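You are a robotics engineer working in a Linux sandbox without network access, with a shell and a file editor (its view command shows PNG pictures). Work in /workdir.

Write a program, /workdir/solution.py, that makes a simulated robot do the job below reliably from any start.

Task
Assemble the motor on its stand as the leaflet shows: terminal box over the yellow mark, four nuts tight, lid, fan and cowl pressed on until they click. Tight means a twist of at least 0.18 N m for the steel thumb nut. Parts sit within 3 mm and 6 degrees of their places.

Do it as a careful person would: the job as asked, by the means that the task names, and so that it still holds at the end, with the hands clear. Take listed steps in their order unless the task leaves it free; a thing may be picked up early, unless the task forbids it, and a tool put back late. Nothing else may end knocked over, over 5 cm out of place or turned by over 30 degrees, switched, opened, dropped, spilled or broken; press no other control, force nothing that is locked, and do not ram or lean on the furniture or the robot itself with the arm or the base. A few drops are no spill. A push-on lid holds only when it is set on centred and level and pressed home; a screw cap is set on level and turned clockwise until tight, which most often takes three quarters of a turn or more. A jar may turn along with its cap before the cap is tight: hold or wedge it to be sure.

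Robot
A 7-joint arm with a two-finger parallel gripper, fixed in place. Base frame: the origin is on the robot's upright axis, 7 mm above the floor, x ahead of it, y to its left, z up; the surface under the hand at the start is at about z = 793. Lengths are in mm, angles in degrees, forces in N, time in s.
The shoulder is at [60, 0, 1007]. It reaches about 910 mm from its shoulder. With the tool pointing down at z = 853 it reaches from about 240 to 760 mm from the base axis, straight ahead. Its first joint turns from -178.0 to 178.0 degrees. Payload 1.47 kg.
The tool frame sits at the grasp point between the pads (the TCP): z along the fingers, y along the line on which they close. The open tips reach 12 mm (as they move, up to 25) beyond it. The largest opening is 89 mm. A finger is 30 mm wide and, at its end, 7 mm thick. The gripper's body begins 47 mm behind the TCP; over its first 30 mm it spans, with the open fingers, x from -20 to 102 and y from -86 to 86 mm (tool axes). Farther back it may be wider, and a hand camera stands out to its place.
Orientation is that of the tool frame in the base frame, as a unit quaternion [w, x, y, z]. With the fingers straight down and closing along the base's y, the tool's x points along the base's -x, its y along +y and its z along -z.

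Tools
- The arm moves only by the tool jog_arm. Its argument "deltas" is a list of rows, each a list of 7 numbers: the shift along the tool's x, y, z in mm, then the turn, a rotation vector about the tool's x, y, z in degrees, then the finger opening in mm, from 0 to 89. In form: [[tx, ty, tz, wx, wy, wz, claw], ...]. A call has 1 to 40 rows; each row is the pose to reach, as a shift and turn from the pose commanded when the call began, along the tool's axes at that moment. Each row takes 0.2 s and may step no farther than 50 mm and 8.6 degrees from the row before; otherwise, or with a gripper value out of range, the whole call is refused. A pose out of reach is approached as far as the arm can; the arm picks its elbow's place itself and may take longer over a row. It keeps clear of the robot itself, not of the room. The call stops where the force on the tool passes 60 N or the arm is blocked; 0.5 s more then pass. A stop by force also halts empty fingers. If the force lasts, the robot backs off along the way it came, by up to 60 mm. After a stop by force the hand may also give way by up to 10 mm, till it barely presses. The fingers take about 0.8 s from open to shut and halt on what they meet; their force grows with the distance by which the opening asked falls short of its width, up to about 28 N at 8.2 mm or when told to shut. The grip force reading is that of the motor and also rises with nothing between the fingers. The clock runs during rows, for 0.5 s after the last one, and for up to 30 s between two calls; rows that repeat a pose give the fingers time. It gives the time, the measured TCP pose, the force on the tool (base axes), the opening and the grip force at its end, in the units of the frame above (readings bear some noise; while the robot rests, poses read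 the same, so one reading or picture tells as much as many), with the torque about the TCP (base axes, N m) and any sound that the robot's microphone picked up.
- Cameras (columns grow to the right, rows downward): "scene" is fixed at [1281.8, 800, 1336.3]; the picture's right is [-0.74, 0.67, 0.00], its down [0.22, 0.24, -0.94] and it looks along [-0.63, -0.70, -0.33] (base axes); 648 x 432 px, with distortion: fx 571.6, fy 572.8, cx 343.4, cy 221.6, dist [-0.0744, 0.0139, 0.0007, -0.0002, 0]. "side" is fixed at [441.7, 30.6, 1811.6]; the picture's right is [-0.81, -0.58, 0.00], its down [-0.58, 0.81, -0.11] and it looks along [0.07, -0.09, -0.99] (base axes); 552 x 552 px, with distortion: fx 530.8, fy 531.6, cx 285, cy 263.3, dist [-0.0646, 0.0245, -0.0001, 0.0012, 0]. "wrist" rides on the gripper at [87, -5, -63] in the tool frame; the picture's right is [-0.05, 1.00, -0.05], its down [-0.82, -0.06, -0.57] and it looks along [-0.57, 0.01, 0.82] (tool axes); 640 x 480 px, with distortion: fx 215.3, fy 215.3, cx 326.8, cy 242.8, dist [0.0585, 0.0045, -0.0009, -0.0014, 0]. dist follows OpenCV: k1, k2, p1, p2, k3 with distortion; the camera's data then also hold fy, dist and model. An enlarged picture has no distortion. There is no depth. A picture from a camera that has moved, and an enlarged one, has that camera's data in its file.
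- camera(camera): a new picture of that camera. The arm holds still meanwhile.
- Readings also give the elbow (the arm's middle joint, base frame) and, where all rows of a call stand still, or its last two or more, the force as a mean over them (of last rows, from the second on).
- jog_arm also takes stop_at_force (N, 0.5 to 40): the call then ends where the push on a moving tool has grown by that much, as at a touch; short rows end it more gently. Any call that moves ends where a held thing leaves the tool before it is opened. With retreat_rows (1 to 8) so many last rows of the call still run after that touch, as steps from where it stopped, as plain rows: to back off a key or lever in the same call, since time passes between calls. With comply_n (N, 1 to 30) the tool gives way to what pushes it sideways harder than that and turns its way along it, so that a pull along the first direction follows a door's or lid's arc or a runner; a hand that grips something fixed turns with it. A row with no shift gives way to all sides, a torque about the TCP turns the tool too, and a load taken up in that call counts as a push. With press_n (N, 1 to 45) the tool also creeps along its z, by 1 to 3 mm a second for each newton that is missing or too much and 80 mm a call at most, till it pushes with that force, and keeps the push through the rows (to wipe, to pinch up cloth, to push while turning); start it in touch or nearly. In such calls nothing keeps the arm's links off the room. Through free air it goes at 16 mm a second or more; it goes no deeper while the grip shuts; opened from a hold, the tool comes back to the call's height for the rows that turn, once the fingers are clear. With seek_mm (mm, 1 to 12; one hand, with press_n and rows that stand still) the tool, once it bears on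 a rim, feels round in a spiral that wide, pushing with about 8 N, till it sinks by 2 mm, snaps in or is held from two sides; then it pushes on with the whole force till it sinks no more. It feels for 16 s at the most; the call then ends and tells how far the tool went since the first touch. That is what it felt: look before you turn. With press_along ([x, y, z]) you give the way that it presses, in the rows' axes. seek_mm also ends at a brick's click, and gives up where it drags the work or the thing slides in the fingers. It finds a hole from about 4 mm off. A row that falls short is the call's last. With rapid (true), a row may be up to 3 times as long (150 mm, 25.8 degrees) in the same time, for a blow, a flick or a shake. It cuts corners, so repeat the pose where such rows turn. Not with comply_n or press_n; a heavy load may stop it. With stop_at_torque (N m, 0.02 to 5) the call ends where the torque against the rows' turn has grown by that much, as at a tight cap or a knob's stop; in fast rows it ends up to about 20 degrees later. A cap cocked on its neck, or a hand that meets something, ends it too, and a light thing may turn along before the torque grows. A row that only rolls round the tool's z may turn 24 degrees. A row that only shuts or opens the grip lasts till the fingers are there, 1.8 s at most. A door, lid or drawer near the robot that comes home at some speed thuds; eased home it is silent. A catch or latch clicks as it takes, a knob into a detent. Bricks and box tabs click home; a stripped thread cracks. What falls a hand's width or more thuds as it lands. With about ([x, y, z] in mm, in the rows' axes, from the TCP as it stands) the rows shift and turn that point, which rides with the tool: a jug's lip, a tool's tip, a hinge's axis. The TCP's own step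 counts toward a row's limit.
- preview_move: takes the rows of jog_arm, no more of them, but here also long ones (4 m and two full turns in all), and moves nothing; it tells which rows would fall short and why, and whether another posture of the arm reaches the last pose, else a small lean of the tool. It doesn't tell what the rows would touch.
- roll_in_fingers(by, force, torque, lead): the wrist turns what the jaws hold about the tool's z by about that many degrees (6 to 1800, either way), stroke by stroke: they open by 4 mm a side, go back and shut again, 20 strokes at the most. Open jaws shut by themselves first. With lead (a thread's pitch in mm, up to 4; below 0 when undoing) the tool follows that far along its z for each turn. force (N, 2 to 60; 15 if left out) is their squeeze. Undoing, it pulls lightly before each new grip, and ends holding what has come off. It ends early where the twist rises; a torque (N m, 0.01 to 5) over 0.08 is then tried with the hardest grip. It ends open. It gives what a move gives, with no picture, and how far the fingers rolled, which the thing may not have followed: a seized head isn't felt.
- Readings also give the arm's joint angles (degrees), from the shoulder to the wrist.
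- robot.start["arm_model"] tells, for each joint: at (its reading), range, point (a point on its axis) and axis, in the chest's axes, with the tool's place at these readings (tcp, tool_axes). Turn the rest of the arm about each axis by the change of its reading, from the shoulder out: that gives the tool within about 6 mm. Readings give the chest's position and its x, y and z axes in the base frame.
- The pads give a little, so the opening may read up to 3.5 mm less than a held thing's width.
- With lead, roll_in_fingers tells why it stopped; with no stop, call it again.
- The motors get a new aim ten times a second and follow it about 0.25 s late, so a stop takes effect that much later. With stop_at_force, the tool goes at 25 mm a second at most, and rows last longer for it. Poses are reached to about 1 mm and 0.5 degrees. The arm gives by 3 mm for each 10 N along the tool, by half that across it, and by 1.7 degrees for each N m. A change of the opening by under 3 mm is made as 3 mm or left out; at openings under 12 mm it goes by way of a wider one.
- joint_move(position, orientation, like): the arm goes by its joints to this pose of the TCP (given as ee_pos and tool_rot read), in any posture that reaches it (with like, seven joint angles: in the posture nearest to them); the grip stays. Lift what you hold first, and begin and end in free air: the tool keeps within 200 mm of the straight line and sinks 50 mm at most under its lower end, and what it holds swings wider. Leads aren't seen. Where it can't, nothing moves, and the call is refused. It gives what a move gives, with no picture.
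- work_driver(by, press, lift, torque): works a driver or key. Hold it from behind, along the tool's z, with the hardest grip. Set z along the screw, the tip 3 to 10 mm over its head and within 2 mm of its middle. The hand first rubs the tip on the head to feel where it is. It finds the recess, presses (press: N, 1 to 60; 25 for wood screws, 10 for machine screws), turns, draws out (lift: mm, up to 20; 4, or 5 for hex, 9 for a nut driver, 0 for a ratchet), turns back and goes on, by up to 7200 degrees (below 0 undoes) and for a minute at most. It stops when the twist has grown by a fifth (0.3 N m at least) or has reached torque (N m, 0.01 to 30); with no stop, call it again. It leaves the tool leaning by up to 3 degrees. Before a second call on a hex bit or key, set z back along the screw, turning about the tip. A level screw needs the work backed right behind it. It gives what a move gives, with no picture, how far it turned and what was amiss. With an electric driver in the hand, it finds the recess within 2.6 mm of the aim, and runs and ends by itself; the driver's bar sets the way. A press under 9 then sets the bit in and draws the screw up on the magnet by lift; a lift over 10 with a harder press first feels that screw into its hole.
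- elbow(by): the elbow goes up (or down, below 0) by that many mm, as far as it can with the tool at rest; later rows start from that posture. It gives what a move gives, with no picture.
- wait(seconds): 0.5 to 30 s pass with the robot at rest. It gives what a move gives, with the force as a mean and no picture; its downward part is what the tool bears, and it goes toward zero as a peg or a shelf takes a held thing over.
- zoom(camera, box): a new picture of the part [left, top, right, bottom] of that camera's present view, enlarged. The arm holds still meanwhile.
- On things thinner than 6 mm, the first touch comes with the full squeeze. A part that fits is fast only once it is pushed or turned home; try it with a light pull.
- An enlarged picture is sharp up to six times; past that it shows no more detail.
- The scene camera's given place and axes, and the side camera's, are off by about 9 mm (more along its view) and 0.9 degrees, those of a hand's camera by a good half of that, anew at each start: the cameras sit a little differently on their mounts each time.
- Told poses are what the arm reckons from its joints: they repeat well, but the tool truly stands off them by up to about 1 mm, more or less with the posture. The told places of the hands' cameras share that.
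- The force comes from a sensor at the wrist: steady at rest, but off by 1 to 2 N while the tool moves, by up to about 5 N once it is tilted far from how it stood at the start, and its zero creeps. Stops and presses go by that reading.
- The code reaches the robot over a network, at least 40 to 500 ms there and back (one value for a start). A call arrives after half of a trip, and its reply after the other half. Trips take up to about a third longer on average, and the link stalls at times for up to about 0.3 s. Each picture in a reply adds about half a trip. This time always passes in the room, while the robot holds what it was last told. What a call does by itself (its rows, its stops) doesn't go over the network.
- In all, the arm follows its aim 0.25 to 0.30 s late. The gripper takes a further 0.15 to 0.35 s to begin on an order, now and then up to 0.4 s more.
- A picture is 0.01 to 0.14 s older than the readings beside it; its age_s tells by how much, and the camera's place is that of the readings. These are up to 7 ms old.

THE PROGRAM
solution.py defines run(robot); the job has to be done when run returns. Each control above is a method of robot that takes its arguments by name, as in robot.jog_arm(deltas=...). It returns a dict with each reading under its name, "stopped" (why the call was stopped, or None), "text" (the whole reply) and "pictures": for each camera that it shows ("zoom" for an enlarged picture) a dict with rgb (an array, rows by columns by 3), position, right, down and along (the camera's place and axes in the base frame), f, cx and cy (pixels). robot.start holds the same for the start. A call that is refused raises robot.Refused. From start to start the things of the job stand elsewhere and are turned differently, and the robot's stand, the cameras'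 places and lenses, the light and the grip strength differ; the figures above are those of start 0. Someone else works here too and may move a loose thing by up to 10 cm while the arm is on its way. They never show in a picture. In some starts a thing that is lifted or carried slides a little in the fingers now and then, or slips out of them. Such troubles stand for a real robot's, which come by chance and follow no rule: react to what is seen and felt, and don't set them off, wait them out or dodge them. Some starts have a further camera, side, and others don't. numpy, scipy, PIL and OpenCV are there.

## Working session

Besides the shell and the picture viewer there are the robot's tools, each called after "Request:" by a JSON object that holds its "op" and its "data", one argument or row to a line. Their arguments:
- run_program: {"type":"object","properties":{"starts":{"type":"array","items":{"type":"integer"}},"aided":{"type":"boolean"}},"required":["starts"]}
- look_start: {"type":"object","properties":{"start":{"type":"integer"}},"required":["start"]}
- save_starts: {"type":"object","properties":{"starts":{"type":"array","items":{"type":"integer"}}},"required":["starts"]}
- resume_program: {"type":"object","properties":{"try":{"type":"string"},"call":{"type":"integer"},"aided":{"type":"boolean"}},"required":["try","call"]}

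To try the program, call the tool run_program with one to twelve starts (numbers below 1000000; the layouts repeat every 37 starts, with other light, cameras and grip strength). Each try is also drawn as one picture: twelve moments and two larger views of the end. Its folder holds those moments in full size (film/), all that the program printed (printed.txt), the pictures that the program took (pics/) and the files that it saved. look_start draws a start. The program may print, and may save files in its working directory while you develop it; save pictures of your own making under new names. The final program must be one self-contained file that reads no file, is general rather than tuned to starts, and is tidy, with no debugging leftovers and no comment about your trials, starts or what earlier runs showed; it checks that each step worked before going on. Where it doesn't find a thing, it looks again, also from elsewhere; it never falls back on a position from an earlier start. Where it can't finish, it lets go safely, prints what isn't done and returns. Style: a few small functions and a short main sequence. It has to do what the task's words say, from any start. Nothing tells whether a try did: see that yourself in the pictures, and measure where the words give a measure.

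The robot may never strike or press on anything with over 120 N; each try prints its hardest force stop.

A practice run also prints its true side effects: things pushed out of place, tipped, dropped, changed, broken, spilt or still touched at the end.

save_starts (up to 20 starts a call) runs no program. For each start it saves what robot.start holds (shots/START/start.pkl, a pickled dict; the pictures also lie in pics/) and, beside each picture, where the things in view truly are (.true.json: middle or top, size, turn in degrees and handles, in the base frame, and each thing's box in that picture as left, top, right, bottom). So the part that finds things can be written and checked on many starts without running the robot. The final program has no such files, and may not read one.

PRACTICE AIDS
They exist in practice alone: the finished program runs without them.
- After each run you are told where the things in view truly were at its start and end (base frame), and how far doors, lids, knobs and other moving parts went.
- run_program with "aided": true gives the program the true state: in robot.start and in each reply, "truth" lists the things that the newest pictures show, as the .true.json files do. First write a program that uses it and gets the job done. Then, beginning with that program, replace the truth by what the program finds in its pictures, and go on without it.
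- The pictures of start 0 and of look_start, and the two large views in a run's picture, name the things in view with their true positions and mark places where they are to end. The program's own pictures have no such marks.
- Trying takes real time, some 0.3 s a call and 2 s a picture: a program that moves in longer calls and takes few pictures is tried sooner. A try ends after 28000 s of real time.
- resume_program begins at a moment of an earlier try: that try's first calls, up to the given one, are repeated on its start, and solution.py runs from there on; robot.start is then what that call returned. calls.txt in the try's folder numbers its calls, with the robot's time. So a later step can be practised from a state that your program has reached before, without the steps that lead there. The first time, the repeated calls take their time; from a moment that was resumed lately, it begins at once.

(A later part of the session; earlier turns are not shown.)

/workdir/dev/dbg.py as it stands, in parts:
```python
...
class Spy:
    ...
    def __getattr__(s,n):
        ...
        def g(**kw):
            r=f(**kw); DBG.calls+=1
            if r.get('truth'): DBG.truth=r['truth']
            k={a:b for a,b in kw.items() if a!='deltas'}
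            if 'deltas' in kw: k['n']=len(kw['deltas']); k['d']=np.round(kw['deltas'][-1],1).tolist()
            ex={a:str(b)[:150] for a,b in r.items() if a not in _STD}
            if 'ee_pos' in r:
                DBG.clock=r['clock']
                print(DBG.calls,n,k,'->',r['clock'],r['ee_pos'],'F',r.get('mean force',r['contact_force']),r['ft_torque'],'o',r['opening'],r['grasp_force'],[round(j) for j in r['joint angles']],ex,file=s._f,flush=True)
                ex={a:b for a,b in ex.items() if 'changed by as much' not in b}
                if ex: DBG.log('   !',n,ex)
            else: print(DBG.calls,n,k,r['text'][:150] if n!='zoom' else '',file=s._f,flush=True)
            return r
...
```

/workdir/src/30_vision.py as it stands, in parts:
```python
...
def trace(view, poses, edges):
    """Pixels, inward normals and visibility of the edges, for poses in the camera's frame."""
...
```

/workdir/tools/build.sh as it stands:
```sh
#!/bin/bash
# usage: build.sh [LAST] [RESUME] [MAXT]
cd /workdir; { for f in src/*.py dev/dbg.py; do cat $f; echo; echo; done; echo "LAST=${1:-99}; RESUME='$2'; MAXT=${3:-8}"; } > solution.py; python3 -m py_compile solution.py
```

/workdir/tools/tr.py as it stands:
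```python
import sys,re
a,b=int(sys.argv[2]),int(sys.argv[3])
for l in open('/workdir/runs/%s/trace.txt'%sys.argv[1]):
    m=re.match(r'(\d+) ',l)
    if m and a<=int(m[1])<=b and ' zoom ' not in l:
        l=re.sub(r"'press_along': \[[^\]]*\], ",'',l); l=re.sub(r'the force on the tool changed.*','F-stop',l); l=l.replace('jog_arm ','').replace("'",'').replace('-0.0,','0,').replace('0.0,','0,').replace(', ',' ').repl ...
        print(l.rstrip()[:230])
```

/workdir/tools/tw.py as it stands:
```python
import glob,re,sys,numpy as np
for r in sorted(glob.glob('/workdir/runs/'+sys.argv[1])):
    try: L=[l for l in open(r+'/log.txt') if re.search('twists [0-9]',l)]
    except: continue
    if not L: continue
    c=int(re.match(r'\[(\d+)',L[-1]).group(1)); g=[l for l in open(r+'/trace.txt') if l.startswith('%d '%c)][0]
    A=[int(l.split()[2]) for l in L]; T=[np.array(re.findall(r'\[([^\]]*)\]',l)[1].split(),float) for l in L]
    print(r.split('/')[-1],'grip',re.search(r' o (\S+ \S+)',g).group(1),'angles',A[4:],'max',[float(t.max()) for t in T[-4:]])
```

```bash
cd /workdir && grep twists runs/047_start42/log.txt | sed 's/  */ /g' | cut -c1-170; python3 tools/tw.py '04[4-6]*' | cut -c1-20,20-200 | sed 's/angles.*max/max/'; python3 - <<'E'
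import re
L=[l for l in open('/workdir/runs/047_start42/trace.txt')]
o=[]
for l in L:
    m=re.match(r"(\d+) jog_arm \{'n': (\d+), 'd': \[(.*?)\]\} -> \S+ \[.*?\] F \[(.*?)\] \[(.*?)\] o (\S+) (\S+)",l)
    if m and 560<int(m[1])<760:
        d=eval(m[3])
        if m[2]=='1' and abs(d[5])>5: o.append('%d/%s'%(100*eval(m[5])[2],m[6][1:]))
        elif m[2]=='3' and d[6]==0: o.append('\nGRIP')
        elif int(m[2])>12: o.append('\n')
print(' '.join(o))
E
```

```text
[487] twists 212 [ 0.01 0. -0.02 0.02 0. 0.01 0.03 0.01 0.03 0.02 0.04 0.11] [-2.5 0.4 2. ] 0 13
[508] twists 164 [ 0.02 0.03 0.04 0. 0.03 0.04 -0.01 0.03 0.06 0.07 0.14] [-3. 0.5 0.4] 0 12
[531] twists 204 [ 0. 0. -0.03 -0.03 -0.03 -0.03 0.02 -0.03 0. 0.07 0.09 0.14] [-0.1 0. 0.1] 0 14
[552] twists 192 [ 0. 0.02 0.01 -0.02 -0.02 -0.02 -0.02 0.03 0.03 0. 0.2 ] [0.2 0.1 0. ] 0 12
[586] twists 18 [0.15 0.08 0.06 0.24 0.13 0.08 0.01 0.07 0.24 0.13 0.09 0.04] [-0.5 -0.1 0. ] 8 24
[624] twists 50 [0.05 0.04 0.22 0.13 0.11 0.04 0.03 0.22 0.16 0.11 0.05 0.01] [-2.5 0.9 0.1] 8 29
[664] twists 18 [-0.04 0.15 0.19 0.1 0.08 -0.03 0.13 0.18 0.07 0.02 0.08 0.25] [-0.3 -0.4 -0.1] 9 31
[696] twists 18 [0.11 0.03 0.07 0.21 0.16 0.11 0.03 0.03 0.2 0.17 0.11 0.04] [-2.6 -0.5 -0.2] 8 26
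[729] twists 12 [0.15 0.09 0.06 0.22 0.17 0.09 0.05 0.05 0.2 0.15 0.12 0.04] [-0.6 -0.8 -0.1] 8 24
[764] twists 24 [0.07 0.03 0.07 0.18 0.13 0.07 0.01 0.08 0.23 0.16 0.06 0.04] [-0.4 -0.3 -0.1] 8 26
[802] twists 12 [0.14 0.09 0. 0.09 0.18 0.15 0.06 0.02 0.11 0.2 0.1 0.03] [-0.4 -0.4 0.2] 8 29
[849] twists 24 [-0.04 0.15 0.15 0.08 0.03 0.11 0.19 0.15 0.06 0.02 0.09 0.25] [-1.7 -2.9 0.2] 12 38
044_start14 grip 24.0 23.5 max [0.49, 0.39, 0.3, 0.36]
044_start16 grip 23.4 27.7 max [0.26, 0.26, 0.29, 0.33]
044_start20 grip 23.5 22.0 max [0.23, 0.24, 0.25, 0.24]
044_start3 grip 23.2 22.1 max [0.29, 0.35, 0.36, 0.32]
044_start31 grip 24.0 27.9 max [0.33, 0.27, 0.3, 0.28]
045_start21 grip 24.0 28.6 max [0.22, 0.22, 0.26, 0.24]
045_start22 grip 23.7 27.4 max [0.32, 0.28, 0.34, 0.29]
045_start27 grip 24.2 26.5 max [0.26, 0.25, 0.27, 0.22]
045_start32 grip 23.1 27.2 max [0.26, 0.28, 0.33, 0.26]
045_start35 grip 23.7 27.7 max [0.27, 0.32, 0.36, 0.47]
045_start8 grip 23.0 25.4 max [0.33, 0.27, 0.33, 0.29]
046_start18 grip 23.5 27.7 max [0.27, 0.28, 0.33, 0.32]
046_start19 grip 23.7 27.9 max [0.27, 0.26, 0.22, 0.26]
046_start23 grip 24.0 28.2 max [0.4, 0.44, 0.44, 0.32]
046_start24 grip 23.2 28.5 max [0.27, 0.3, 0.42, 0.31]
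046_start28 grip 23.9 27.4 max [0.22, 0.24, 0.22, 0.2]
046_start30 grip 23.2 27.9 max [0.37, 0.32, 0.44, 0.29]
046_start33 grip 23.2 20.9 max [0.3, 0.33, 0.29, 0.32]
046_start34 grip 23.6 28.4 max [0.3, 0.29, 0.26, 0.35]
16/3.8 14/4.2 7/4.2 -3/3.8 8/3.0 16/3.8 12/4.2 0/4.2 -2/3.8 11/3.0 17/3.8 13/4.2 6/4.2 
 
GRIP 4/3.0 22/3.8 11/4.2 6/4.2 -1/3.8 5/3.0 22/3.8 11/4.2 7/4.2 2/3.8 
 
GRIP 0/3.8 -1/3.8 10/3.0 19/3.8 16/3.8 14/4.2 3/4.2 -1/3.8 10/3.0 16/3.8 11/4.2 
 
GRIP 3/3.8 1/3.0 20/3.8 15/4.2 10/4.2 3/3.8 2/3.0 20/3.8 11/4.2 9/4.2 2/3.8 1/3.0 20/3.8 14/4.2 9/4.2 3/3.8 -1/3.0 
GRIP 13/3.8 7/4.2 5/4.2 -8/3.8 14/3.0 16/3.8 5/4.2 1/4.2 -4/3.8 14/3.0 17/3.8 10/4.2 2/4.2 -3/3.8 13/3.0 14/3.8 11/4.2 2/4.2 -6/3.8 13/3.0 17/3.8 8/4.2 6/4.2 -5/3.8 11/3.0 16/3.8 
 
GRIP 5/4.2 0/3.8 6/3.0 23/3.8 
 
GRIP 13/3.0 21/3.8 14/4.2 7/4.2 1/3.8 6/3.0 18/3.8 11/4.2 10/4.2 1/3.8 6/3.0 23/3.8 13/4.2 9/4.2 1/3.8 5/3.0 19/3.8 14/4.2 9/4.2 1/3.8 1/3.0 18/3.8 15/4.2 9/4.2 2/3.8 
 
GRIP 18/3.8 12/4.2 5/4.2 1/3.8 10/3.0 18/3.8 12/4.2 7/4.2 -1/3.8 6/3.0 18/3.8 14/4.2 8/4.2 
 
GRIP 3/3.0 19/3.8 14/4.2 6/4.2 2/3.8 2/3.0 17/3.8 12/4.2 9/4.2 1/3.8 
 
GRIP -2/3.0 17/3.0 16/3.8 13/4.2 4/4.2 -3/3.8 10/3.0 14/3.8 11/4.2 -5/4.2 -2/3.8 9/3.0 17/3.8 
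 
GRIP 5/4.2 1/3.8 5/3.0 16/3.8 11/4.2 5/4.2 -1/3.8
```

```bash
cd /workdir && python3 tools/tr.py 047_start42 552 564 | cut -c1-150; ls runs/047_start42 | grep ^st; ls dev; grep -l roll_in_fingers runs/*/solution.py | tr '\n' ' '
```

```text
552 {n: 1 d: [0 0 0.1 0 0 20 0.0]} -> 1323.8 [415.9 219.4 970.2] F [0.2 0.1 0.0] [-0.05 0.05 0.18] o 23.8 24.0 [29 -10 2 127 0 63 -122] {}
553 {n: 3 d: [0 0 0 0 0 0 31.8]} -> 1325.6 [415.9 219.4 970.2] F [-0.02 0.12 -0.08] [-0.02 0.05 -0.03] o 31.6 0.1 [29 -10 2 127 0 63 -122] {}
554 {n: 5 d: [0 0 -55.0 0 0 0 31.8]} -> 1327.4 [415.8 220 1025.2] F [-0.3 0.4 0.1] [-0.06 -0.02 -0.03] o 31.6 0.0 [29 -12 2 120 1 72 -122] {}
555 {n: 27 d: [-44.6 45.2 6.4 0 0 157.7 31.7]} -> 1333.7 [476.4 239.6 1018.8] F [-0.3 0 0.3] [0 -0.04 -0.02] o 31.6 0.1 [21 1 9 108 0 72 34] {}
556 {n: 6 d: [9.0 -3.8 0 0 0 24.2 31.7]} -> 1335.7 [485.5 243.1 1018.2] F [-0.01 -0.09 0.19] [0.01 0.01 -0.03] o 31.6 0.0 [21 2 9 106 0 72 59] {}
558 {n: 2 d: [0.8 -0.2 -0.2 0 0 -0.1 31.7]} -> 1337.4 [486.3 242.6 1019.3] F [0 0.2 0.2] [-0.04 0.02 -0.04] o 31.6 0.0 [21 3 9 105 0 72 59] {}
559 {force: 7 n: 25 d: [-0.1 -0.2 48.1 0 0 -0.1 31.7]} -> 1343.2 [486.3 243.4 970.5] F [-0.3 0.1 0.0] [-0.02 -0.01 -0.02] o 31.6 0.1 [21 4 9 112 -1 65
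560 {n: 3 d: [0 0 0 0 0 0 0.0]} -> 1345.2 [486.3 243.5 970.6] F [-0.09 0.23 0.16] [-0.04 -0.02 0.0] o 23.0 23.5 [21 4 9 112 -1 65 59] {}
561 {n: 1 d: [0 0 0 0 0 6.0 0.0]} -> 1346.2 [486.2 243.5 970.5] F [-0.1 -0.3 0.1] [-0.01 -0.01 0.16] o 23.8 24.3 [21 4 9 112 -1 65 64] {}
562 {n: 1 d: [0 0 0 0 0 6.0 0.0]} -> 1347.3 [486.1 243.3 970.5] F [-0.8 -0.4 0.0] [-0.01 -0.06 0.14] o 24.2 24.4 [21 4 9 112 -1 65 70] {}
563 {n: 1 d: [0 0 0 0 0 6.0 0.0]} -> 1348.3 [486.0 243.2 970.5] F [-0.2 -0.1 0.1] [-0.04 0.02 0.07] o 24.2 23.9 [22 4 8 112 -1 65 76] {}
564 {n: 1 d: [0 0 0 0 0 6.0 0.0]} -> 1349.3 [485.9 243.1 970.4] F [-0.4 0 0.1] [-0.06 0.01 -0.03] o 23.8 24.1 [22 4 8 112 -1 65 83] {}
st01_c33.pkl
st02_c33.pkl
st03_c56.pkl
st04_c86.pkl
st05_c111.pkl
st06_c144.pkl
st07_c190.pkl
st08_c238.pkl
st09_c261.pkl
st10_c313.pkl
st11_c364.pkl
st12_c415.pkl
st13_c467.pkl
st14_c851.pkl
st15_c883.pkl
st16_c922.pkl
base0.py
dbg.py
exp1.py
exp2.py
survey_sol.py
runs/012_start26/solution.py runs/013_start26/solution.py 
```

```bash
cd /workdir && cp solution.py tmp/keep_solution.py && cat > solution.py <<'E'
import numpy as np
def run(robot):
    def jog(rows,**k): return robot.jog_arm(deltas=[[0,0,0,0,0,float(a),float(c)] for a,c in rows],**k)
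    T=lambda r:r['ft_torque'][2]
    r=jog([(0,32)]*3); z=T(r); print('zero',z)
    for step in (2,8,23):
        o=[]
        for thr in (0.18,0.22,0.26,0.30,0.35,0.42):
            r=jog([(0,0)]*3); t0=T(r)-z; j0=r['joint angles'][6]
            n=int(70/step)
            r=jog([(step*(k+1),0) for k in range(n)],stop_at_torque=float(max(0.02,thr-t0)))
            o.append('%.2f:%s(t0 %.2f end %.2f by %d)'%(thr,'STOP' if r['stopped'] else 'free',t0,T(r)-z,r['joint angles'][6]-j0))
            d=r['joint angles'][6]-j0; st=r['stopped']
            jog([(0,32)]*3); jog([(-d*(k+1)/4,32) for k in range(4)])
            if not st: break
        print('step',step,*o)
    for tq in (0.2,0.3):
        r=robot.roll_in_fingers(by=90,force=60,torque=tq,lead=1.0)
        print('roll',tq,{k:v for k,v in r.items() if k not in('pictures','text','ee_pos','tool_rot','elbow','chest position','chest axes','contact_force')})
    r=jog([(0,0)]*3); o=[]
    for k in range(30):
        r=jog([(-2,0)]); o.append('%d'%(100*(T(r)-z)))
    print('undo',*o)
    jog([(0,32)]*3)
E
```

```text
(no output)
```

Request:
{"op": "resume_program", "data": {
  "try": "047_start42",
  "call": 560
}}

```text
start 42: the program ran to its end; ended at 1485 s after 71 calls; force stops 0; side effects: none; picture: runs/048_start42/film.png
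truly, at the start (base frame, mm): ball bearing middle [645.0, 211.0, 807.0], turned -170.0 degrees; ball bearing middle [295.0, 240.0, 807.0], turned 95.0 degrees; stator middle [287.0, 446.0, 842.0], turned 127.0 degrees; rotor middle [467.0, 457.0, 821.0], turned -146.0 degrees; end shield middle [528.0, 24.0, 812.0], turned -76.0 degrees; terminal board middle [371.0, 386.0, 813.0], turned 83.0 degrees; steel thumb nut middle [299.0, 188.0, 810.0], turned -11.0 degrees; steel thumb nut middle [295.0, 326.0, 810.0], turned 73.0 degrees; steel thumb nut middle [524.0, 353.0, 810.0], turned -162.0 degrees; steel thumb nut middle [447.0, 110.0, 810.0], turned 166.0 degrees; terminal box lid middle [244.0, 209.0, 815.0], turned -117.0 degrees; cooling fan middle [438.0, -53.0, 814.0], turned 137.0 degrees; fan cowl middle [686.0, 119.0, 822.0], turned 18.0 degrees; motor stand middle [438.0, 267.0, 874.0], turned -71.0 degrees; lid middle [620.0, 627.0, 1012.0], turned -53.0 degrees; dusting brush middle [374.0, 655.0, 811.0], turned -136.0 degrees
truly, at the end (base frame, mm): ball bearing middle [438.0, 266.0, 858.0], turned -145.0 degrees; ball bearing middle [438.0, 266.0, 923.0], turned 109.0 degrees; stator middle [422.0, 261.0, 890.0], turned -71.0 degrees; rotor middle [438.0, 266.0, 893.0], turned 28.0 degrees; end shield middle [439.0, 267.0, 933.0], turned -71.0 degrees; terminal board middle [388.0, 249.0, 907.0], turned 109.0 degrees; steel thumb nut middle [391.0, 289.0, 944.0], turned 141.0 degrees; steel thumb nut middle [460.0, 313.0, 944.0], turned -164.0 degrees; steel thumb nut middle [485.0, 244.0, 944.0], turned -11.0 degrees; steel thumb nut middle [415.0, 219.0, 944.0], turned -37.0 degrees; terminal box lid middle [388.0, 249.0, 910.0], turned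 -71.0 degrees; cooling fan middle [438.0, -53.0, 814.0], turned 137.0 degrees; fan cowl middle [619.0, 80.0, 822.0], turned 20.0 degrees; motor stand middle [438.0, 266.0, 874.0], turned -71.0 degrees; leaflet middle [740.0, 384.0, 935.0], turned -58.0 degrees; lid middle [620.0, 627.0, 1012.0], turned -53.0 degrees
zero -0.02
step 2 0.18:STOP(t0 0.04 end -0.05 by 1) 0.22:STOP(t0 0.07 end -0.01 by 1) 0.26:free(t0 -0.04 end 0.16 by 69)
step 8 0.18:STOP(t0 0.02 end -0.02 by 1) 0.22:STOP(t0 -0.01 end 0.02 by 3) 0.26:free(t0 0.01 end 0.24 by 63)
step 23 0.18:STOP(t0 0.04 end 0.00 by 3) 0.22:STOP(t0 0.03 end -0.04 by 4) 0.26:free(t0 -0.05 end 0.16 by 68)
roll 0.2 {'stopped': None, 'clock': 1426.3, 'mean force': [-0.35, 0.15, 0.16], 'ft_torque': [-0.01, 0.0, -0.02], 'opening': 35.5, 'grasp_force': 0.0, 'joint angles': [22.3, 3.9, 7.8, 111.7, -0.9, 64.8, 150.8], 'fingers rolled': 90.0, 'strokes': 2}
roll 0.3 {'stopped': None, 'clock': 1451.1, 'mean force': [-0.07, -0.17, -0.1], 'ft_torque': [0.01, 0.02, -0.01], 'opening': 35.5, 'grasp_force': 0.0, 'joint angles': [21.2, 4.1, 9.1, 111.6, -1.3, 64.7, 120.6], 'fingers rolled': 90.0, 'strokes': 2}
undo -14 -17 -21 -19 -16 -18 -13 -11 -8 -9 -9 -6 -3 0 -6 -11 -14 -16 -23 -16 -17 -16 -13 -8 -11 -6 -5 -5 -2 0
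```

```bash
cd /workdir && sed -i "s/ex={a:b for a,b in ex.items() if 'changed by as much' not in b}/ex={a:b for a,b in ex.items() if 'changed by as much' not in b and a!='stops so far'}/" dev/dbg.py && tools/build.sh 99 "" 12 && cat tools/st.py | head -40
```

```text
exec(open('/workdir/tools/insp.py').read())
def loadst(p):
    d=pickle.load(open(glob.glob('/workdir/runs/'+p+'*.pkl')[0],'rb')); T=lambda L:[Thing(SH[n],*r) for n,*r in L]
    f=Fitter.__new__(Fitter); b=f.bench=Bench(T(d['motor'])[0]); b.motor,b.loose,b.used=T(d['motor']),T(d['loose']),d['used']
    return f
DBG.log=lambda *a:print(*a)
```

Request:
{"op": "run_program", "data": {
  "starts": [46,47,48,50,54,62,63,75,52,45,61,76]
}}

```text
start 46: the program ran to its end; ended at 1548 s after 706 calls; force stops 0; side effects: none; picture: runs/049_start46/film.png
truly, at the start (base frame, mm): ball bearing middle [411.0, 111.0, 799.0], turned -117.0 degrees; ball bearing middle [398.0, 385.0, 799.0], turned 76.0 degrees; stator middle [604.0, 277.0, 835.0], turned -69.0 degrees; rotor middle [458.0, 220.0, 813.0], turned 135.0 degrees; end shield middle [597.0, -40.0, 804.0], turned 158.0 degrees; terminal board middle [732.0, 315.0, 805.0], turned -35.0 degrees; steel thumb nut middle [622.0, 361.0, 803.0], turned -63.0 degrees; steel thumb nut middle [625.0, -134.0, 803.0], turned 143.0 degrees; steel thumb nut middle [696.0, 133.0, 803.0], turned 163.0 degrees; steel thumb nut middle [453.0, -49.0, 803.0], turned -42.0 degrees; terminal box lid middle [377.0, 222.0, 808.0], turned 143.0 degrees; cooling fan middle [513.0, -152.0, 807.0], turned 12.0 degrees; fan cowl middle [726.0, -56.0, 814.0], turned -5.0 degrees; motor stand middle [593.0, 111.0, 867.0], turned -97.0 degrees
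truly, at the end (base frame, mm): ball bearing middle [594.0, 110.0, 915.0], turned -112.0 degrees; ball bearing middle [593.0, 110.0, 850.0], turned 8.0 degrees; stator middle [577.0, 112.0, 883.0], turned -97.0 degrees; rotor middle [593.0, 110.0, 886.0], turned 45.0 degrees; end shield middle [593.0, 110.0, 925.0], turned 173.0 degrees; terminal board middle [541.0, 117.0, 899.0], turned -98.0 degrees; steel thumb nut middle [625.0, 69.0, 937.0], turned 37.0 degrees; steel thumb nut middle [634.0, 142.0, 937.0], turned -52.0 degrees; steel thumb nut middle [561.0, 152.0, 937.0], turned -60.0 degrees; steel thumb nut middle [552.0, 79.0, 937.0], turned 116.0 degrees; terminal box lid middle [541.0, 117.0, 902.0], turned -97.0 degrees; cooling fan middle [593.0, 110.0, 950.0], turned 54.0 degrees; fan cowl middle [593.0, 110.0, 949.0], turned 4.0 degrees; motor stand middle [593.0, 110.0, 867.0], turned -97.0 degrees; leaflet middle [915.0, 205.0, 927.0], turned -83.0 degrees
steps 16 sim 1547 real 3363

start 47: the program ran to its end; ended at 2038 s after 912 calls; force stops 0; side effects: none; picture: runs/049_start47/film.png
truly, at the start (base frame, mm): ball bearing middle [196.0, 360.0, 800.0], turned 15.0 degrees; ball bearing middle [124.0, 371.0, 800.0], turned -89.0 degrees; stator middle [111.0, 558.0, 836.0], turned -23.0 degrees; rotor middle [356.0, 580.0, 815.0], turned -141.0 degrees; end shield middle [476.0, 412.0, 805.0], turned 180.0 degrees; terminal board middle [33.0, 487.0, 807.0], turned 56.0 degrees; steel thumb nut middle [316.0, 336.0, 804.0], turned -175.0 degrees; steel thumb nut middle [524.0, 322.0, 804.0], turned 126.0 degrees; steel thumb nut middle [482.0, 295.0, 804.0], turned -33.0 degrees; steel thumb nut middle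 [520.0, 237.0, 804.0], turned -108.0 degrees; terminal box lid middle [425.0, 274.0, 809.0], turned 20.0 degrees; cooling fan middle [166.0, 452.0, 808.0], turned -74.0 degrees; fan cowl middle [561.0, 520.0, 816.0], turned 0.0 degrees; motor stand middle [308.0, 487.0, 868.0], turned -20.0 degrees
truly, at the end (base frame, mm): ball bearing middle [307.0, 487.0, 916.0], turned -74.0 degrees; ball bearing middle [307.0, 487.0, 851.0], turned -106.0 degrees; stator middle [302.0, 471.0, 884.0], turned -20.0 degrees; rotor middle [307.0, 487.0, 887.0], turned -114.0 degrees; end shield middle [307.0, 487.0, 926.0], turned -110.0 degrees; terminal board middle [290.0, 437.0, 901.0], turned -20.0 degrees; steel thumb nut middle [260.0, 465.0, 938.0], turned -7.0 degrees; steel thumb nut middle [329.0, 439.0, 938.0], turned -53.0 degrees; steel thumb nut middle [286.0, 534.0, 938.0], turned 139.0 degrees; steel thumb nut middle [355.0, 508.0, 938.0], turned 25.0 degrees; terminal box lid middle [290.0, 437.0, 903.0], turned -20.0 degrees; cooling fan middle [307.0, 487.0, 952.0], turned -80.0 degrees; fan cowl middle [307.0, 487.0, 950.0], turned 24.0 degrees; motor stand middle [308.0, 487.0, 868.0], turned -20.0 degrees; leaflet middle [417.0, 743.0, 929.0], turned -10.0 degrees; lid middle [158.0, 878.0, 1006.0], turned -17.0 degrees
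TROUBLE step 7 call 229: the ball bearing has been moved <install put_on fetch pick_up take reach_for>
steps 16 sim 2037 real 4358

start 48: the program ran to its end; ended at 1961 s after 899 calls; force stops 0; side effects: none; picture: runs/049_start48/film.png
truly, at the start (base frame, mm): ball bearing middle [421.0, 346.0, 801.0], turned -27.0 degrees; ball bearing middle [500.0, 297.0, 801.0], turned 94.0 degrees; stator middle [687.0, 381.0, 836.0], turned 55.0 degrees; rotor middle [754.0, 166.0, 814.0], turned -140.0 degrees; end shield middle [522.0, 90.0, 806.0], turned -105.0 degrees; terminal board middle [523.0, -17.0, 807.0], turned -167.0 degrees; steel thumb nut middle [512.0, 487.0, 804.0], turned 111.0 degrees; steel thumb nut middle [625.0, 456.0, 804.0], turned 177.0 degrees; steel thumb nut middle [579.0, 427.0, 804.0], turned -120.0 degrees; steel thumb nut middle [410.0, 217.0, 804.0], turned -122.0 degrees; terminal box lid middle [569.0, 500.0, 809.0], turned -107.0 degrees; cooling fan middle [375.0, 86.0, 808.0], turned -86.0 degrees; fan cowl middle [669.0, -3.0, 816.0], turned -169.0 degrees; motor stand middle [600.0, 224.0, 868.0], turned -101.0 degrees
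truly, at the end (base frame, mm): ball bearing middle [600.0, 225.0, 917.0], turned -96.0 degrees; ball bearing middle [600.0, 225.0, 852.0], turned 64.0 degrees; stator middle [584.0, 227.0, 884.0], turned -101.0 degrees; rotor middle [600.0, 225.0, 887.0], turned 165.0 degrees; end shield middle [601.0, 225.0, 927.0], turned -101.0 degrees; terminal board middle [549.0, 234.0, 901.0], turned -101.0 degrees; steel thumb nut middle [643.0, 254.0, 938.0], turned -140.0 degrees; steel thumb nut middle [629.0, 181.0, 938.0], turned -98.0 degrees; steel thumb nut middle [571.0, 267.0, 938.0], turned 31.0 degrees; steel thumb nut middle [557.0, 195.0, 938.0], turned 2.0 degrees; terminal box lid middle [548.0, 234.0, 903.0], turned -101.0 degrees; cooling fan middle [600.0, 225.0, 952.0], turned -70.0 degrees; fan cowl middle [601.0, 225.0, 950.0], turned 179.0 degrees; motor stand middle [600.0, 224.0, 868.0], turned -101.0 degrees; leaflet middle [906.0, 176.0, 929.0], turned -97.0 degrees
steps 16 sim 1961 real 4402

start 50: the program ran to its end; ended at 1697 s after 730 calls; force stops 0; side effects: none; picture: runs/049_start50/film.png
truly, at the start (base frame, mm): ball bearing middle [491.0, 637.0, 797.0], turned -99.0 degrees; ball bearing middle [364.0, 328.0, 797.0], turned -144.0 degrees; stator middle [563.0, 466.0, 833.0], turned -98.0 degrees; rotor middle [423.0, 494.0, 811.0], turned -40.0 degrees; end shield middle [408.0, 152.0, 802.0], turned -95.0 degrees; terminal board middle [414.0, 235.0, 803.0], turned -117.0 degrees; steel thumb nut middle [331.0, 274.0, 801.0], turned -14.0 degrees; steel thumb nut middle [305.0, 386.0, 801.0], turned 68.0 degrees; steel thumb nut middle [589.0, 247.0, 801.0], turned -79.0 degrees; steel thumb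 nut middle [337.0, 215.0, 801.0], turned -19.0 degrees; terminal box lid middle [404.0, 647.0, 806.0], turned -132.0 degrees; cooling fan middle [288.0, 140.0, 805.0], turned 73.0 degrees; fan cowl middle [552.0, 88.0, 812.0], turned -80.0 degrees; motor stand middle [499.0, 331.0, 865.0], turned -106.0 degrees
truly, at the end (base frame, mm): ball bearing middle [500.0, 331.0, 913.0], turned -129.0 degrees; ball bearing middle [500.0, 331.0, 848.0], turned -123.0 degrees; stator middle [484.0, 336.0, 881.0], turned -107.0 degrees; rotor middle [499.0, 331.0, 884.0], turned 89.0 degrees; end shield middle [500.0, 331.0, 923.0], turned -16.0 degrees; terminal board middle [450.0, 347.0, 897.0], turned -107.0 degrees; steel thumb nut middle [545.0, 356.0, 935.0], turned 97.0 degrees; steel thumb nut middle [525.0, 285.0, 935.0], turned 161.0 degrees; steel thumb nut middle [454.0, 306.0, 935.0], turned 82.0 degrees; steel thumb nut middle [475.0, 376.0, 935.0], turned 105.0 degrees; terminal box lid middle [449.0, 346.0, 900.0], turned -106.0 degrees; cooling fan middle [499.0, 331.0, 948.0], turned 87.0 degrees; fan cowl middle [500.0, 331.0, 947.0], turned -22.0 degrees; motor stand middle [500.0, 331.0, 865.0], turned -106.0 degrees; leaflet middle [785.0, 229.0, 925.0], turned -89.0 degrees
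steps 16 sim 1696 real 3509

start 54: the program ran to its end; ended at 1925 s after 853 calls; force stops 0; side effects: none; picture: runs/049_start54/film.png
truly, at the start (base frame, mm): ball bearing middle [351.0, 498.0, 796.0], turned 39.0 degrees; ball bearing middle [636.0, 323.0, 796.0], turned 24.0 degrees; stator middle [624.0, 525.0, 831.0], turned -141.0 degrees; rotor middle [457.0, 256.0, 809.0], turned -106.0 degrees; end shield middle [486.0, 129.0, 801.0], turned -156.0 degrees; terminal board middle [493.0, 487.0, 802.0], turned 98.0 degrees; steel thumb nut middle [339.0, 543.0, 799.0], turned 61.0 degrees; steel thumb nut middle [299.0, 232.0, 799.0], turned 85.0 degrees; steel thumb nut middle [342.0, 262.0, 799.0], turned -169.0 degrees; steel thumb nut middle [324.0, 417.0, 799.0], turned -106.0 degrees; terminal box lid middle [436.0, 612.0, 804.0], turned -37.0 degrees; cooling fan middle [648.0, 157.0, 803.0], turned -58.0 degrees; fan cowl middle [341.0, 180.0, 811.0], turned 104.0 degrees; motor stand middle [460.0, 368.0, 863.0], turned -88.0 degrees
truly, at the end (base frame, mm): ball bearing middle [460.0, 368.0, 912.0], turned -34.0 degrees; ball bearing middle [461.0, 368.0, 847.0], turned 2.0 degrees; stator middle [444.0, 367.0, 879.0], turned -88.0 degrees; rotor middle [460.0, 368.0, 882.0], turned -120.0 degrees; end shield middle [461.0, 368.0, 922.0], turned -179.0 degrees; terminal board middle [408.0, 366.0, 896.0], turned 92.0 degrees; steel thumb nut middle [496.0, 406.0, 933.0], turned 176.0 degrees; steel thumb nut middle [424.0, 330.0, 933.0], turned 168.0 degrees; steel thumb nut middle [422.0, 403.0, 933.0], turned -125.0 degrees; steel thumb nut middle [498.0, 332.0, 933.0], turned 19.0 degrees; terminal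 box lid middle [408.0, 366.0, 898.0], turned -88.0 degrees; cooling fan middle [460.0, 368.0, 947.0], turned -29.0 degrees; fan cowl middle [461.0, 368.0, 945.0], turned 67.0 degrees; motor stand middle [460.0, 368.0, 863.0], turned -88.0 degrees; leaflet middle [839.0, 378.0, 924.0], turned -84.0 degrees
TROUBLE step 6 call 199: a part slipped out of the fingers <install put_on fetch stand_rotor_up put_on insert line_up go follow send>
TROUBLE step 6 call 221: the rotor has slipped <install put_on fetch stand_rotor_up put_on insert line_up check_load>
TROUBLE step 9 call 344: a part slipped out of the fingers <run_nut_on insert line_up go follow send>
TROUBLE step 10 call 456: a part slipped out of the fingers <run_nut_on fetch move_aside set_down release draw_back move follow send>
steps 16 sim 1924 real 3658

start 62: the program ran to its end; ended at 1739 s after 783 calls; force stops 0; side effects: none; picture: runs/049_start62/film.png
truly, at the start (base frame, mm): ball bearing middle [2.0, 605.0, 803.0], turned -61.0 degrees; ball bearing middle [158.0, 482.0, 803.0], turned 32.0 degrees; stator middle [219.0, 601.0, 838.0], turned 94.0 degrees; rotor middle [380.0, 556.0, 817.0], turned 73.0 degrees; end shield middle [453.0, 289.0, 808.0], turned 163.0 degrees; terminal board middle [332.0, 167.0, 809.0], turned -115.0 degrees; steel thumb nut middle [365.0, 207.0, 806.0], turned -73.0 degrees; steel thumb nut middle [339.0, 254.0, 806.0], turned 76.0 degrees; steel thumb nut middle [161.0, 425.0, 806.0], turned -69.0 degrees; steel thumb nut middle [101.0, 631.0, 806.0], turned 121.0 degrees; terminal box lid middle [77.0, 401.0, 811.0], turned -118.0 degrees; cooling fan middle [539.0, 358.0, 810.0], turned 102.0 degrees; fan cowl middle [187.0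, 314.0, 818.0], turned -152.0 degrees; motor stand middle [331.0, 428.0, 870.0], turned -14.0 degrees
truly, at the end (base frame, mm): ball bearing middle [332.0, 428.0, 919.0], turned -93.0 degrees; ball bearing middle [332.0, 428.0, 854.0], turned 1.0 degrees; stator middle [327.0, 412.0, 886.0], turned -15.0 degrees; rotor middle [332.0, 428.0, 889.0], turned -115.0 degrees; end shield middle [331.0, 428.0, 929.0], turned 166.0 degrees; terminal board middle [318.0, 377.0, 903.0], turned -15.0 degrees; steel thumb nut middle [304.0, 472.0, 940.0], turned 92.0 degrees; steel thumb nut middle [358.0, 383.0, 940.0], turned -122.0 degrees; steel thumb nut middle [376.0, 455.0, 940.0], turned 25.0 degrees; steel thumb nut middle [287.0, 401.0, 940.0], turned -116.0 degrees; terminal box lid middle [318.0, 377.0, 906.0], turned -15.0 degrees; cooling fan middle [332.0, 428.0, 954.0], turned 107.0 degrees; fan cowl middle [331.0, 428.0, 952.0], turned -147.0 degrees; motor stand middle [331.0, 428.0, 870.0], turned -14.0 degrees; leaflet middle [515.0, 679.0, 931.0], turned -40.0 degrees
TROUBLE step 5 call 128: the terminal box lid has been moved <install put_on fetch pick_up take reach_for>
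steps 16 sim 1739 real 3755

start 63: the program ran to its end; ended at 1703 s after 747 calls; force stops 0; side effects: none; picture: runs/049_start63/film.png
truly, at the start (base frame, mm): ball bearing middle [108.0, 545.0, 799.0], turned 82.0 degrees; ball bearing middle [165.0, 368.0, 799.0], turned -6.0 degrees; stator middle [-16.0, 533.0, 835.0], turned 1.0 degrees; rotor middle [98.0, 474.0, 813.0], turned 45.0 degrees; end shield middle [327.0, 313.0, 804.0], turned -41.0 degrees; terminal board middle [86.0, 379.0, 806.0], turned 108.0 degrees; steel thumb nut middle [129.0, 587.0, 803.0], turned -64.0 degrees; steel thumb nut middle [145.0, 407.0, 803.0], turned 131.0 degrees; steel thumb nut middle [54.0, 649.0, 803.0], turned 25.0 degrees; steel thumb nut middle [350.0, 232.0, 803.0], turned 104.0 degrees; terminal box lid middle [425.0, 355.0, 808.0], turned -157.0 degrees; cooling fan middle [252.0, 227.0, 807.0], turned -16.0 degrees; fan cowl middle [513.0, 429.0, 815.0], turned -167.0 degrees; motor stand middle [295.0, 491.0, 867.0], turned -92.0 degrees
truly, at the end (base frame, mm): ball bearing middle [295.0, 491.0, 850.0], turned 79.0 degrees; ball bearing middle [295.0, 491.0, 916.0], turned -57.0 degrees; stator middle [279.0, 492.0, 883.0], turned -93.0 degrees; rotor middle [295.0, 491.0, 886.0], turned 174.0 degrees; end shield middle [295.0, 491.0, 925.0], turned -2.0 degrees; terminal board middle [242.0, 494.0, 900.0], turned 87.0 degrees; steel thumb nut middle [330.0, 452.0, 937.0], turned 20.0 degrees; steel thumb nut middle [334.0, 526.0, 937.0], turned -106.0 degrees; steel thumb nut middle [257.0, 455.0, 937.0], turned 162.0 degrees; steel thumb nut middle [260.0, 529.0, 937.0], turned -67.0 degrees; terminal box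 lid middle [242.0, 494.0, 902.0], turned -93.0 degrees; cooling fan middle [295.0, 491.0, 951.0], turned 12.0 degrees; fan cowl middle [295.0, 491.0, 949.0], turned -117.0 degrees; motor stand middle [295.0, 490.0, 867.0], turned -92.0 degrees; leaflet middle [546.0, 666.0, 928.0], turned -50.0 degrees
TROUBLE step 5 call 125: the fingers missed the terminal box lid <install put_on fetch pick_up take>
steps 16 sim 1703 real 3435

start 75: the program ran to its end; ended at 2007 s after 826 calls; force stops 0; side effects: none; picture: runs/049_start75/film.png
truly, at the start (base frame, mm): ball bearing middle [148.0, 557.0, 814.0], turned 162.0 degrees; ball bearing middle [351.0, 644.0, 814.0], turned 164.0 degrees; stator middle [18.0, 518.0, 849.0], turned -151.0 degrees; rotor middle [305.0, 595.0, 827.0], turned 102.0 degrees; end shield middle [378.0, 331.0, 819.0], turned -106.0 degrees; terminal board middle [22.0, 625.0, 820.0], turned 120.0 degrees; steel thumb nut middle [152.0, 418.0, 817.0], turned -91.0 degrees; steel thumb nut middle [153.0, 481.0, 817.0], turned 64.0 degrees; steel thumb nut middle [375.0, 489.0, 817.0], turned 17.0 degrees; steel thumb nut middle [268.0, 379.0, 817.0], turned -157.0 degrees; terminal box lid middle [149.0, 294.0, 822.0], turned 160.0 degrees; cooling fan middle [-103.0, 474.0, 821.0], turned -95.0 degrees; fan cowl middle [483.0, 511.0, 829.0], turned 80.0 degrees; motor stand middle [267.0, 489.0, 881.0], turned -3.0 degrees; dusting brush middle [16.0, 713.0, 817.0], turned -152.0 degrees; leaflet middle [356.0, 768.0, 942.0], turned -7.0 degrees
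truly, at the end (base frame, mm): ball bearing middle [266.0, 489.0, 865.0], turned 161.0 degrees; ball bearing middle [266.0, 488.0, 930.0], turned 5.0 degrees; stator middle [266.0, 472.0, 897.0], turned -3.0 degrees; rotor middle [266.0, 489.0, 900.0], turned -134.0 degrees; end shield middle [266.0, 488.0, 940.0], turned -93.0 degrees; steel thumb nut middle [305.0, 524.0, 951.0], turned -16.0 degrees; steel thumb nut middle [228.0, 454.0, 951.0], turned -157.0 degrees; steel thumb nut middle [301.0, 450.0, 951.0], turned 180.0 degrees; steel thumb nut middle [232.0, 528.0, 951.0], turned 89.0 degrees; terminal box lid middle [264.0, 435.0, 916.0], turned -3.0 degrees; cooling fan middle [266.0, 489.0, 965.0], turned -123.0 degrees; fan cowl middle [266.0, 488.0, 963.0], turned 115.0 degrees; motor stand middle [267.0, 489.0, 881.0], turned -3.0 degrees; leaflet middle [356.0, 768.0, 942.0], turned -7.0 degrees; lid middle [63.0, 850.0, 1019.0], turned -10.0 degrees
TROUBLE step 5 call 123: the fingers missed the terminal box lid <install put_on fetch pick_up take>
TROUBLE step 6 call 229: the rotor has slipped <install put_on fetch stand_rotor_up put_on insert line_up check_load>
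TROUBLE step 6 call 252: the rotor has slipped <install put_on fetch stand_rotor_up put_on insert line_up check_load>
steps 16 sim 2007 real 3928

start 52: the program ran to its end; ended at 1943 s after 804 calls; force stops 0; side effects: none; picture: runs/049_start52/film.png
truly, at the start (base frame, mm): ball bearing middle [518.0, 458.0, 811.0], turned 54.0 degrees; ball bearing middle [197.0, 375.0, 811.0], turned 11.0 degrees; stator middle [303.0, 543.0, 847.0], turned 101.0 degrees; rotor middle [346.0, 431.0, 826.0], turned 11.0 degrees; end shield middle [507.0, 226.0, 816.0], turned 42.0 degrees; terminal board middle [481.0, 74.0, 818.0], turned -142.0 degrees; steel thumb nut middle [219.0, 311.0, 815.0], turned -179.0 degrees; steel thumb nut middle [257.0, 263.0, 815.0], turned -68.0 degrees; steel thumb nut middle [72.0, 364.0, 815.0], turned 138.0 degrees; steel thumb nut middle [438.0, 26.0, 815.0], turned 148.0 degrees; terminal box lid middle [679.0, 260.0, 820.0], turned -3.0 degrees; cooling fan middle [275.0, 194.0, 819.0], turned 28.0 degrees; fan cowl middle [574.0, 140.0, 827.0], turned 29.0 degrees
truly, at the end (base frame, mm): ball bearing middle [430.0, 356.0, 862.0], turned 93.0 degrees; ball bearing middle [430.0, 356.0, 927.0], turned 53.0 degrees; stator middle [417.0, 346.0, 895.0], turned -51.0 degrees; rotor middle [430.0, 356.0, 898.0], turned -101.0 degrees; end shield middle [430.0, 356.0, 937.0], turned 39.0 degrees; terminal board middle [389.0, 324.0, 912.0], turned -50.0 degrees; steel thumb nut middle [435.0, 408.0, 949.0], turned -67.0 degrees; steel thumb nut middle [482.0, 351.0, 949.0], turned 40.0 degrees; steel thumb nut middle [378.0, 361.0, 949.0], turned -115.0 degrees; steel thumb nut middle [425.0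, 304.0, 949.0], turned -48.0 degrees; terminal box lid middle [389.0, 323.0, 915.0], turned -51.0 degrees; cooling fan middle [430.0, 356.0, 963.0], turned 25.0 degrees; fan cowl middle [430.0, 356.0, 961.0], turned 57.0 degrees; motor stand middle [430.0, 356.0, 879.0], turned -50.0 degrees; leaflet middle [649.0, 555.0, 940.0], turned -34.0 degrees
TROUBLE step 6 call 259: the rotor does not go onto its seat <install put_on fetch stand_rotor_up put_on insert>
steps 16 sim 1942 real 3669

start 45: the program ran to its end; ended at 1916 s after 847 calls; force stops 0; side effects: none; picture: runs/049_start45/film.png
truly, at the start (base frame, mm): ball bearing middle [322.0, 437.0, 805.0], turned 83.0 degrees; ball bearing middle [216.0, 511.0, 805.0], turned 61.0 degrees; stator middle [525.0, 646.0, 841.0], turned 152.0 degrees; rotor middle [317.0, 202.0, 819.0], turned -157.0 degrees; end shield middle [414.0, 342.0, 810.0], turned -167.0 degrees; terminal board middle [234.0, 617.0, 811.0], turned 69.0 degrees; steel thumb nut middle [301.0, 510.0, 809.0], turned -17.0 degrees; steel thumb nut middle [293.0, 569.0, 809.0], turned -105.0 degrees; steel thumb nut middle [256.0, 463.0, 809.0], turned -108.0 degrees; steel thumb nut middle [324.0, 345.0, 809.0], turned 21.0 degrees; terminal box lid middle [509.0, 758.0, 814.0], turned 82.0 degrees; cooling fan middle [241.0, 265.0, 813.0], turned 109.0 degrees; fan cowl middle [550.0, 278.0, 820.0], turned -142.0 degrees; motor stand middle [447.0, 488.0, 873.0], turned -86.0 degrees
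truly, at the end (base frame, mm): ball bearing middle [447.0, 488.0, 856.0], turned 107.0 degrees; ball bearing middle [447.0, 488.0, 921.0], turned 32.0 degrees; stator middle [431.0, 488.0, 889.0], turned -86.0 degrees; rotor middle [447.0, 489.0, 892.0], turned -164.0 degrees; end shield middle [447.0, 489.0, 931.0], turned -87.0 degrees; terminal board middle [395.0, 485.0, 905.0], turned -86.0 degrees; steel thumb nut middle [408.0, 523.0, 943.0], turned 135.0 degrees; steel thumb nut middle [482.0, 528.0, 943.0], turned -92.0 degrees; steel thumb nut middle [413.0, 450.0, 943.0], turned 24.0 degrees; steel thumb nut middle [486.0, 454.0, 943.0], turned 118.0 degrees; terminal box lid middle [395.0, 485.0, 908.0], turned -86.0 degrees; cooling fan middle [447.0, 489.0, 956.0], turned 120.0 degrees; fan cowl middle [447.0, 489.0, 955.0], turned -92.0 degrees; motor stand middle [447.0, 489.0, 873.0], turned -86.0 degrees; leaflet middle [725.0, 506.0, 933.0], turned -86.0 degrees
TROUBLE step 4 call 120: a part slipped out of the fingers <install put_on insert line_up go follow send>
steps 16 sim 1916 real 3959

start 61: the program ran to its end; ended at 1792 s after 791 calls; force stops 0; side effects: none; picture: runs/049_start61/film.png
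truly, at the start (base frame, mm): ball bearing middle [329.0, 299.0, 796.0], turned -14.0 degrees; ball bearing middle [274.0, 603.0, 796.0], turned -26.0 degrees; stator middle [440.0, 607.0, 831.0], turned -136.0 degrees; rotor middle [411.0, 506.0, 810.0], turned 59.0 degrees; end shield middle [430.0, 212.0, 801.0], turned -50.0 degrees; terminal board middle [313.0, 348.0, 802.0], turned -149.0 degrees; steel thumb nut middle [355.0, 332.0, 799.0], turned 99.0 degrees; steel thumb nut middle [329.0, 426.0, 799.0], turned -99.0 degrees; steel thumb nut middle [265.0, 99.0, 799.0], turned 57.0 degrees; steel thumb nut middle [319.0, 676.0, 799.0], turned -101.0 degrees; terminal box lid middle [293.0, 550.0, 804.0], turned 169.0 degrees; cooling fan middle [307.0, 207.0, 803.0], turned -28.0 degrees; fan cowl middle [556.0, 165.0, 811.0], turned 32.0 degrees; motor stand middle [521.0, 357.0, 863.0], turned -146.0 degrees
truly, at the end (base frame, mm): ball bearing middle [521.0, 357.0, 912.0], turned -41.0 degrees; ball bearing middle [520.0, 357.0, 847.0], turned -72.0 degrees; stator middle [510.0, 371.0, 879.0], turned -145.0 degrees; rotor middle [520.0, 358.0, 882.0], turned -135.0 degrees; end shield middle [520.0, 357.0, 922.0], turned 34.0 degrees; terminal board middle [489.0, 401.0, 896.0], turned -145.0 degrees; steel thumb nut middle [530.0, 408.0, 933.0], turned -120.0 degrees; steel thumb nut middle [572.0, 348.0, 933.0], turned 8.0 degrees; steel thumb nut middle [469.0, 367.0, 933.0], turned -166.0 degrees; steel thumb nut middle [511.0, 306.0, 933.0], turned -37.0 degrees; terminal box lid middle [490.0, 401.0, 898.0], turned -146.0 degrees; cooling fan middle [520.0, 358.0, 947.0], turned -45.0 degrees; fan cowl middle [520.0, 357.0, 945.0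], turned 37.0 degrees; motor stand middle [520.0, 357.0, 863.0], turned -146.0 degrees; leaflet middle [761.0, 368.0, 924.0], turned -91.0 degrees
TROUBLE step 3 call 72: a part slipped out of the fingers <install put_on insert line_up go follow send>
steps 16 sim 1791 real 3847

start 76: the program ran to its end; ended at 1798 s after 790 calls; force stops 0; side effects: none; picture: runs/049_start76/film.png
truly, at the start (base frame, mm): ball bearing middle [338.0, 193.0, 797.0], turned 137.0 degrees; ball bearing middle [311.0, 130.0, 797.0], turned 157.0 degrees; stator middle [198.0, 493.0, 833.0], turned 8.0 degrees; rotor middle [478.0, 459.0, 812.0], turned -151.0 degrees; end shield middle [452.0, 186.0, 802.0], turned 56.0 degrees; terminal board middle [468.0, 41.0, 804.0], turned -177.0 degrees; steel thumb nut middle [331.0, 450.0, 801.0], turned 1.0 degrees; steel thumb nut middle [83.0, 505.0, 801.0], turned -135.0 degrees; steel thumb nut middle [250.0, 235.0, 801.0], turned -71.0 degrees; steel thumb nut middle [268.0, 348.0, 801.0], turned -103.0 degrees; terminal box lid middle [251.0, 407.0, 806.0], turned -74.0 degrees; cooling fan middle [636.0, 280.0, 805.0], turned -135.0 degrees; fan cowl middle [397.0, 101.0, 813.0], turned 150.0 degrees; motor stand middle [408.0, 349.0, 865.0], turned -58.0 degrees; dusting brush middle [276.0, 666.0, 801.0], turned -84.0 degrees
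truly, at the end (base frame, mm): ball bearing middle [408.0, 350.0, 848.0], turned 132.0 degrees; ball bearing middle [408.0, 350.0, 913.0], turned 121.0 degrees; stator middle [394.0, 341.0, 881.0], turned -59.0 degrees; rotor middle [408.0, 350.0, 884.0], turned -98.0 degrees; end shield middle [408.0, 350.0, 923.0], turned 31.0 degrees; terminal board middle [363.0, 322.0, 898.0], turned 121.0 degrees; steel thumb nut middle [358.0, 361.0, 935.0], turned 141.0 degrees; steel thumb nut middle [459.0, 338.0, 935.0], turned -72.0 degrees; steel thumb nut middle [397.0, 299.0, 935.0], turned 55.0 degrees; steel thumb nut middle [420.0, 400.0, 935.0], turned 22.0 degrees; terminal box lid middle [363.0, 322.0, 900.0], turned -59.0 degrees; cooling fan middle [408.0, 350.0, 949.0], turned -102.0 degrees; fan cowl middle [408.0, 350.0, 947.0], turned 151.0 degrees; motor stand middle [408.0, 349.0, 865.0], turned -58.0 degrees; leaflet middle [599.0, 544.0, 926.0], turned -42.0 degrees
steps 16 sim 1797 real 3775
```

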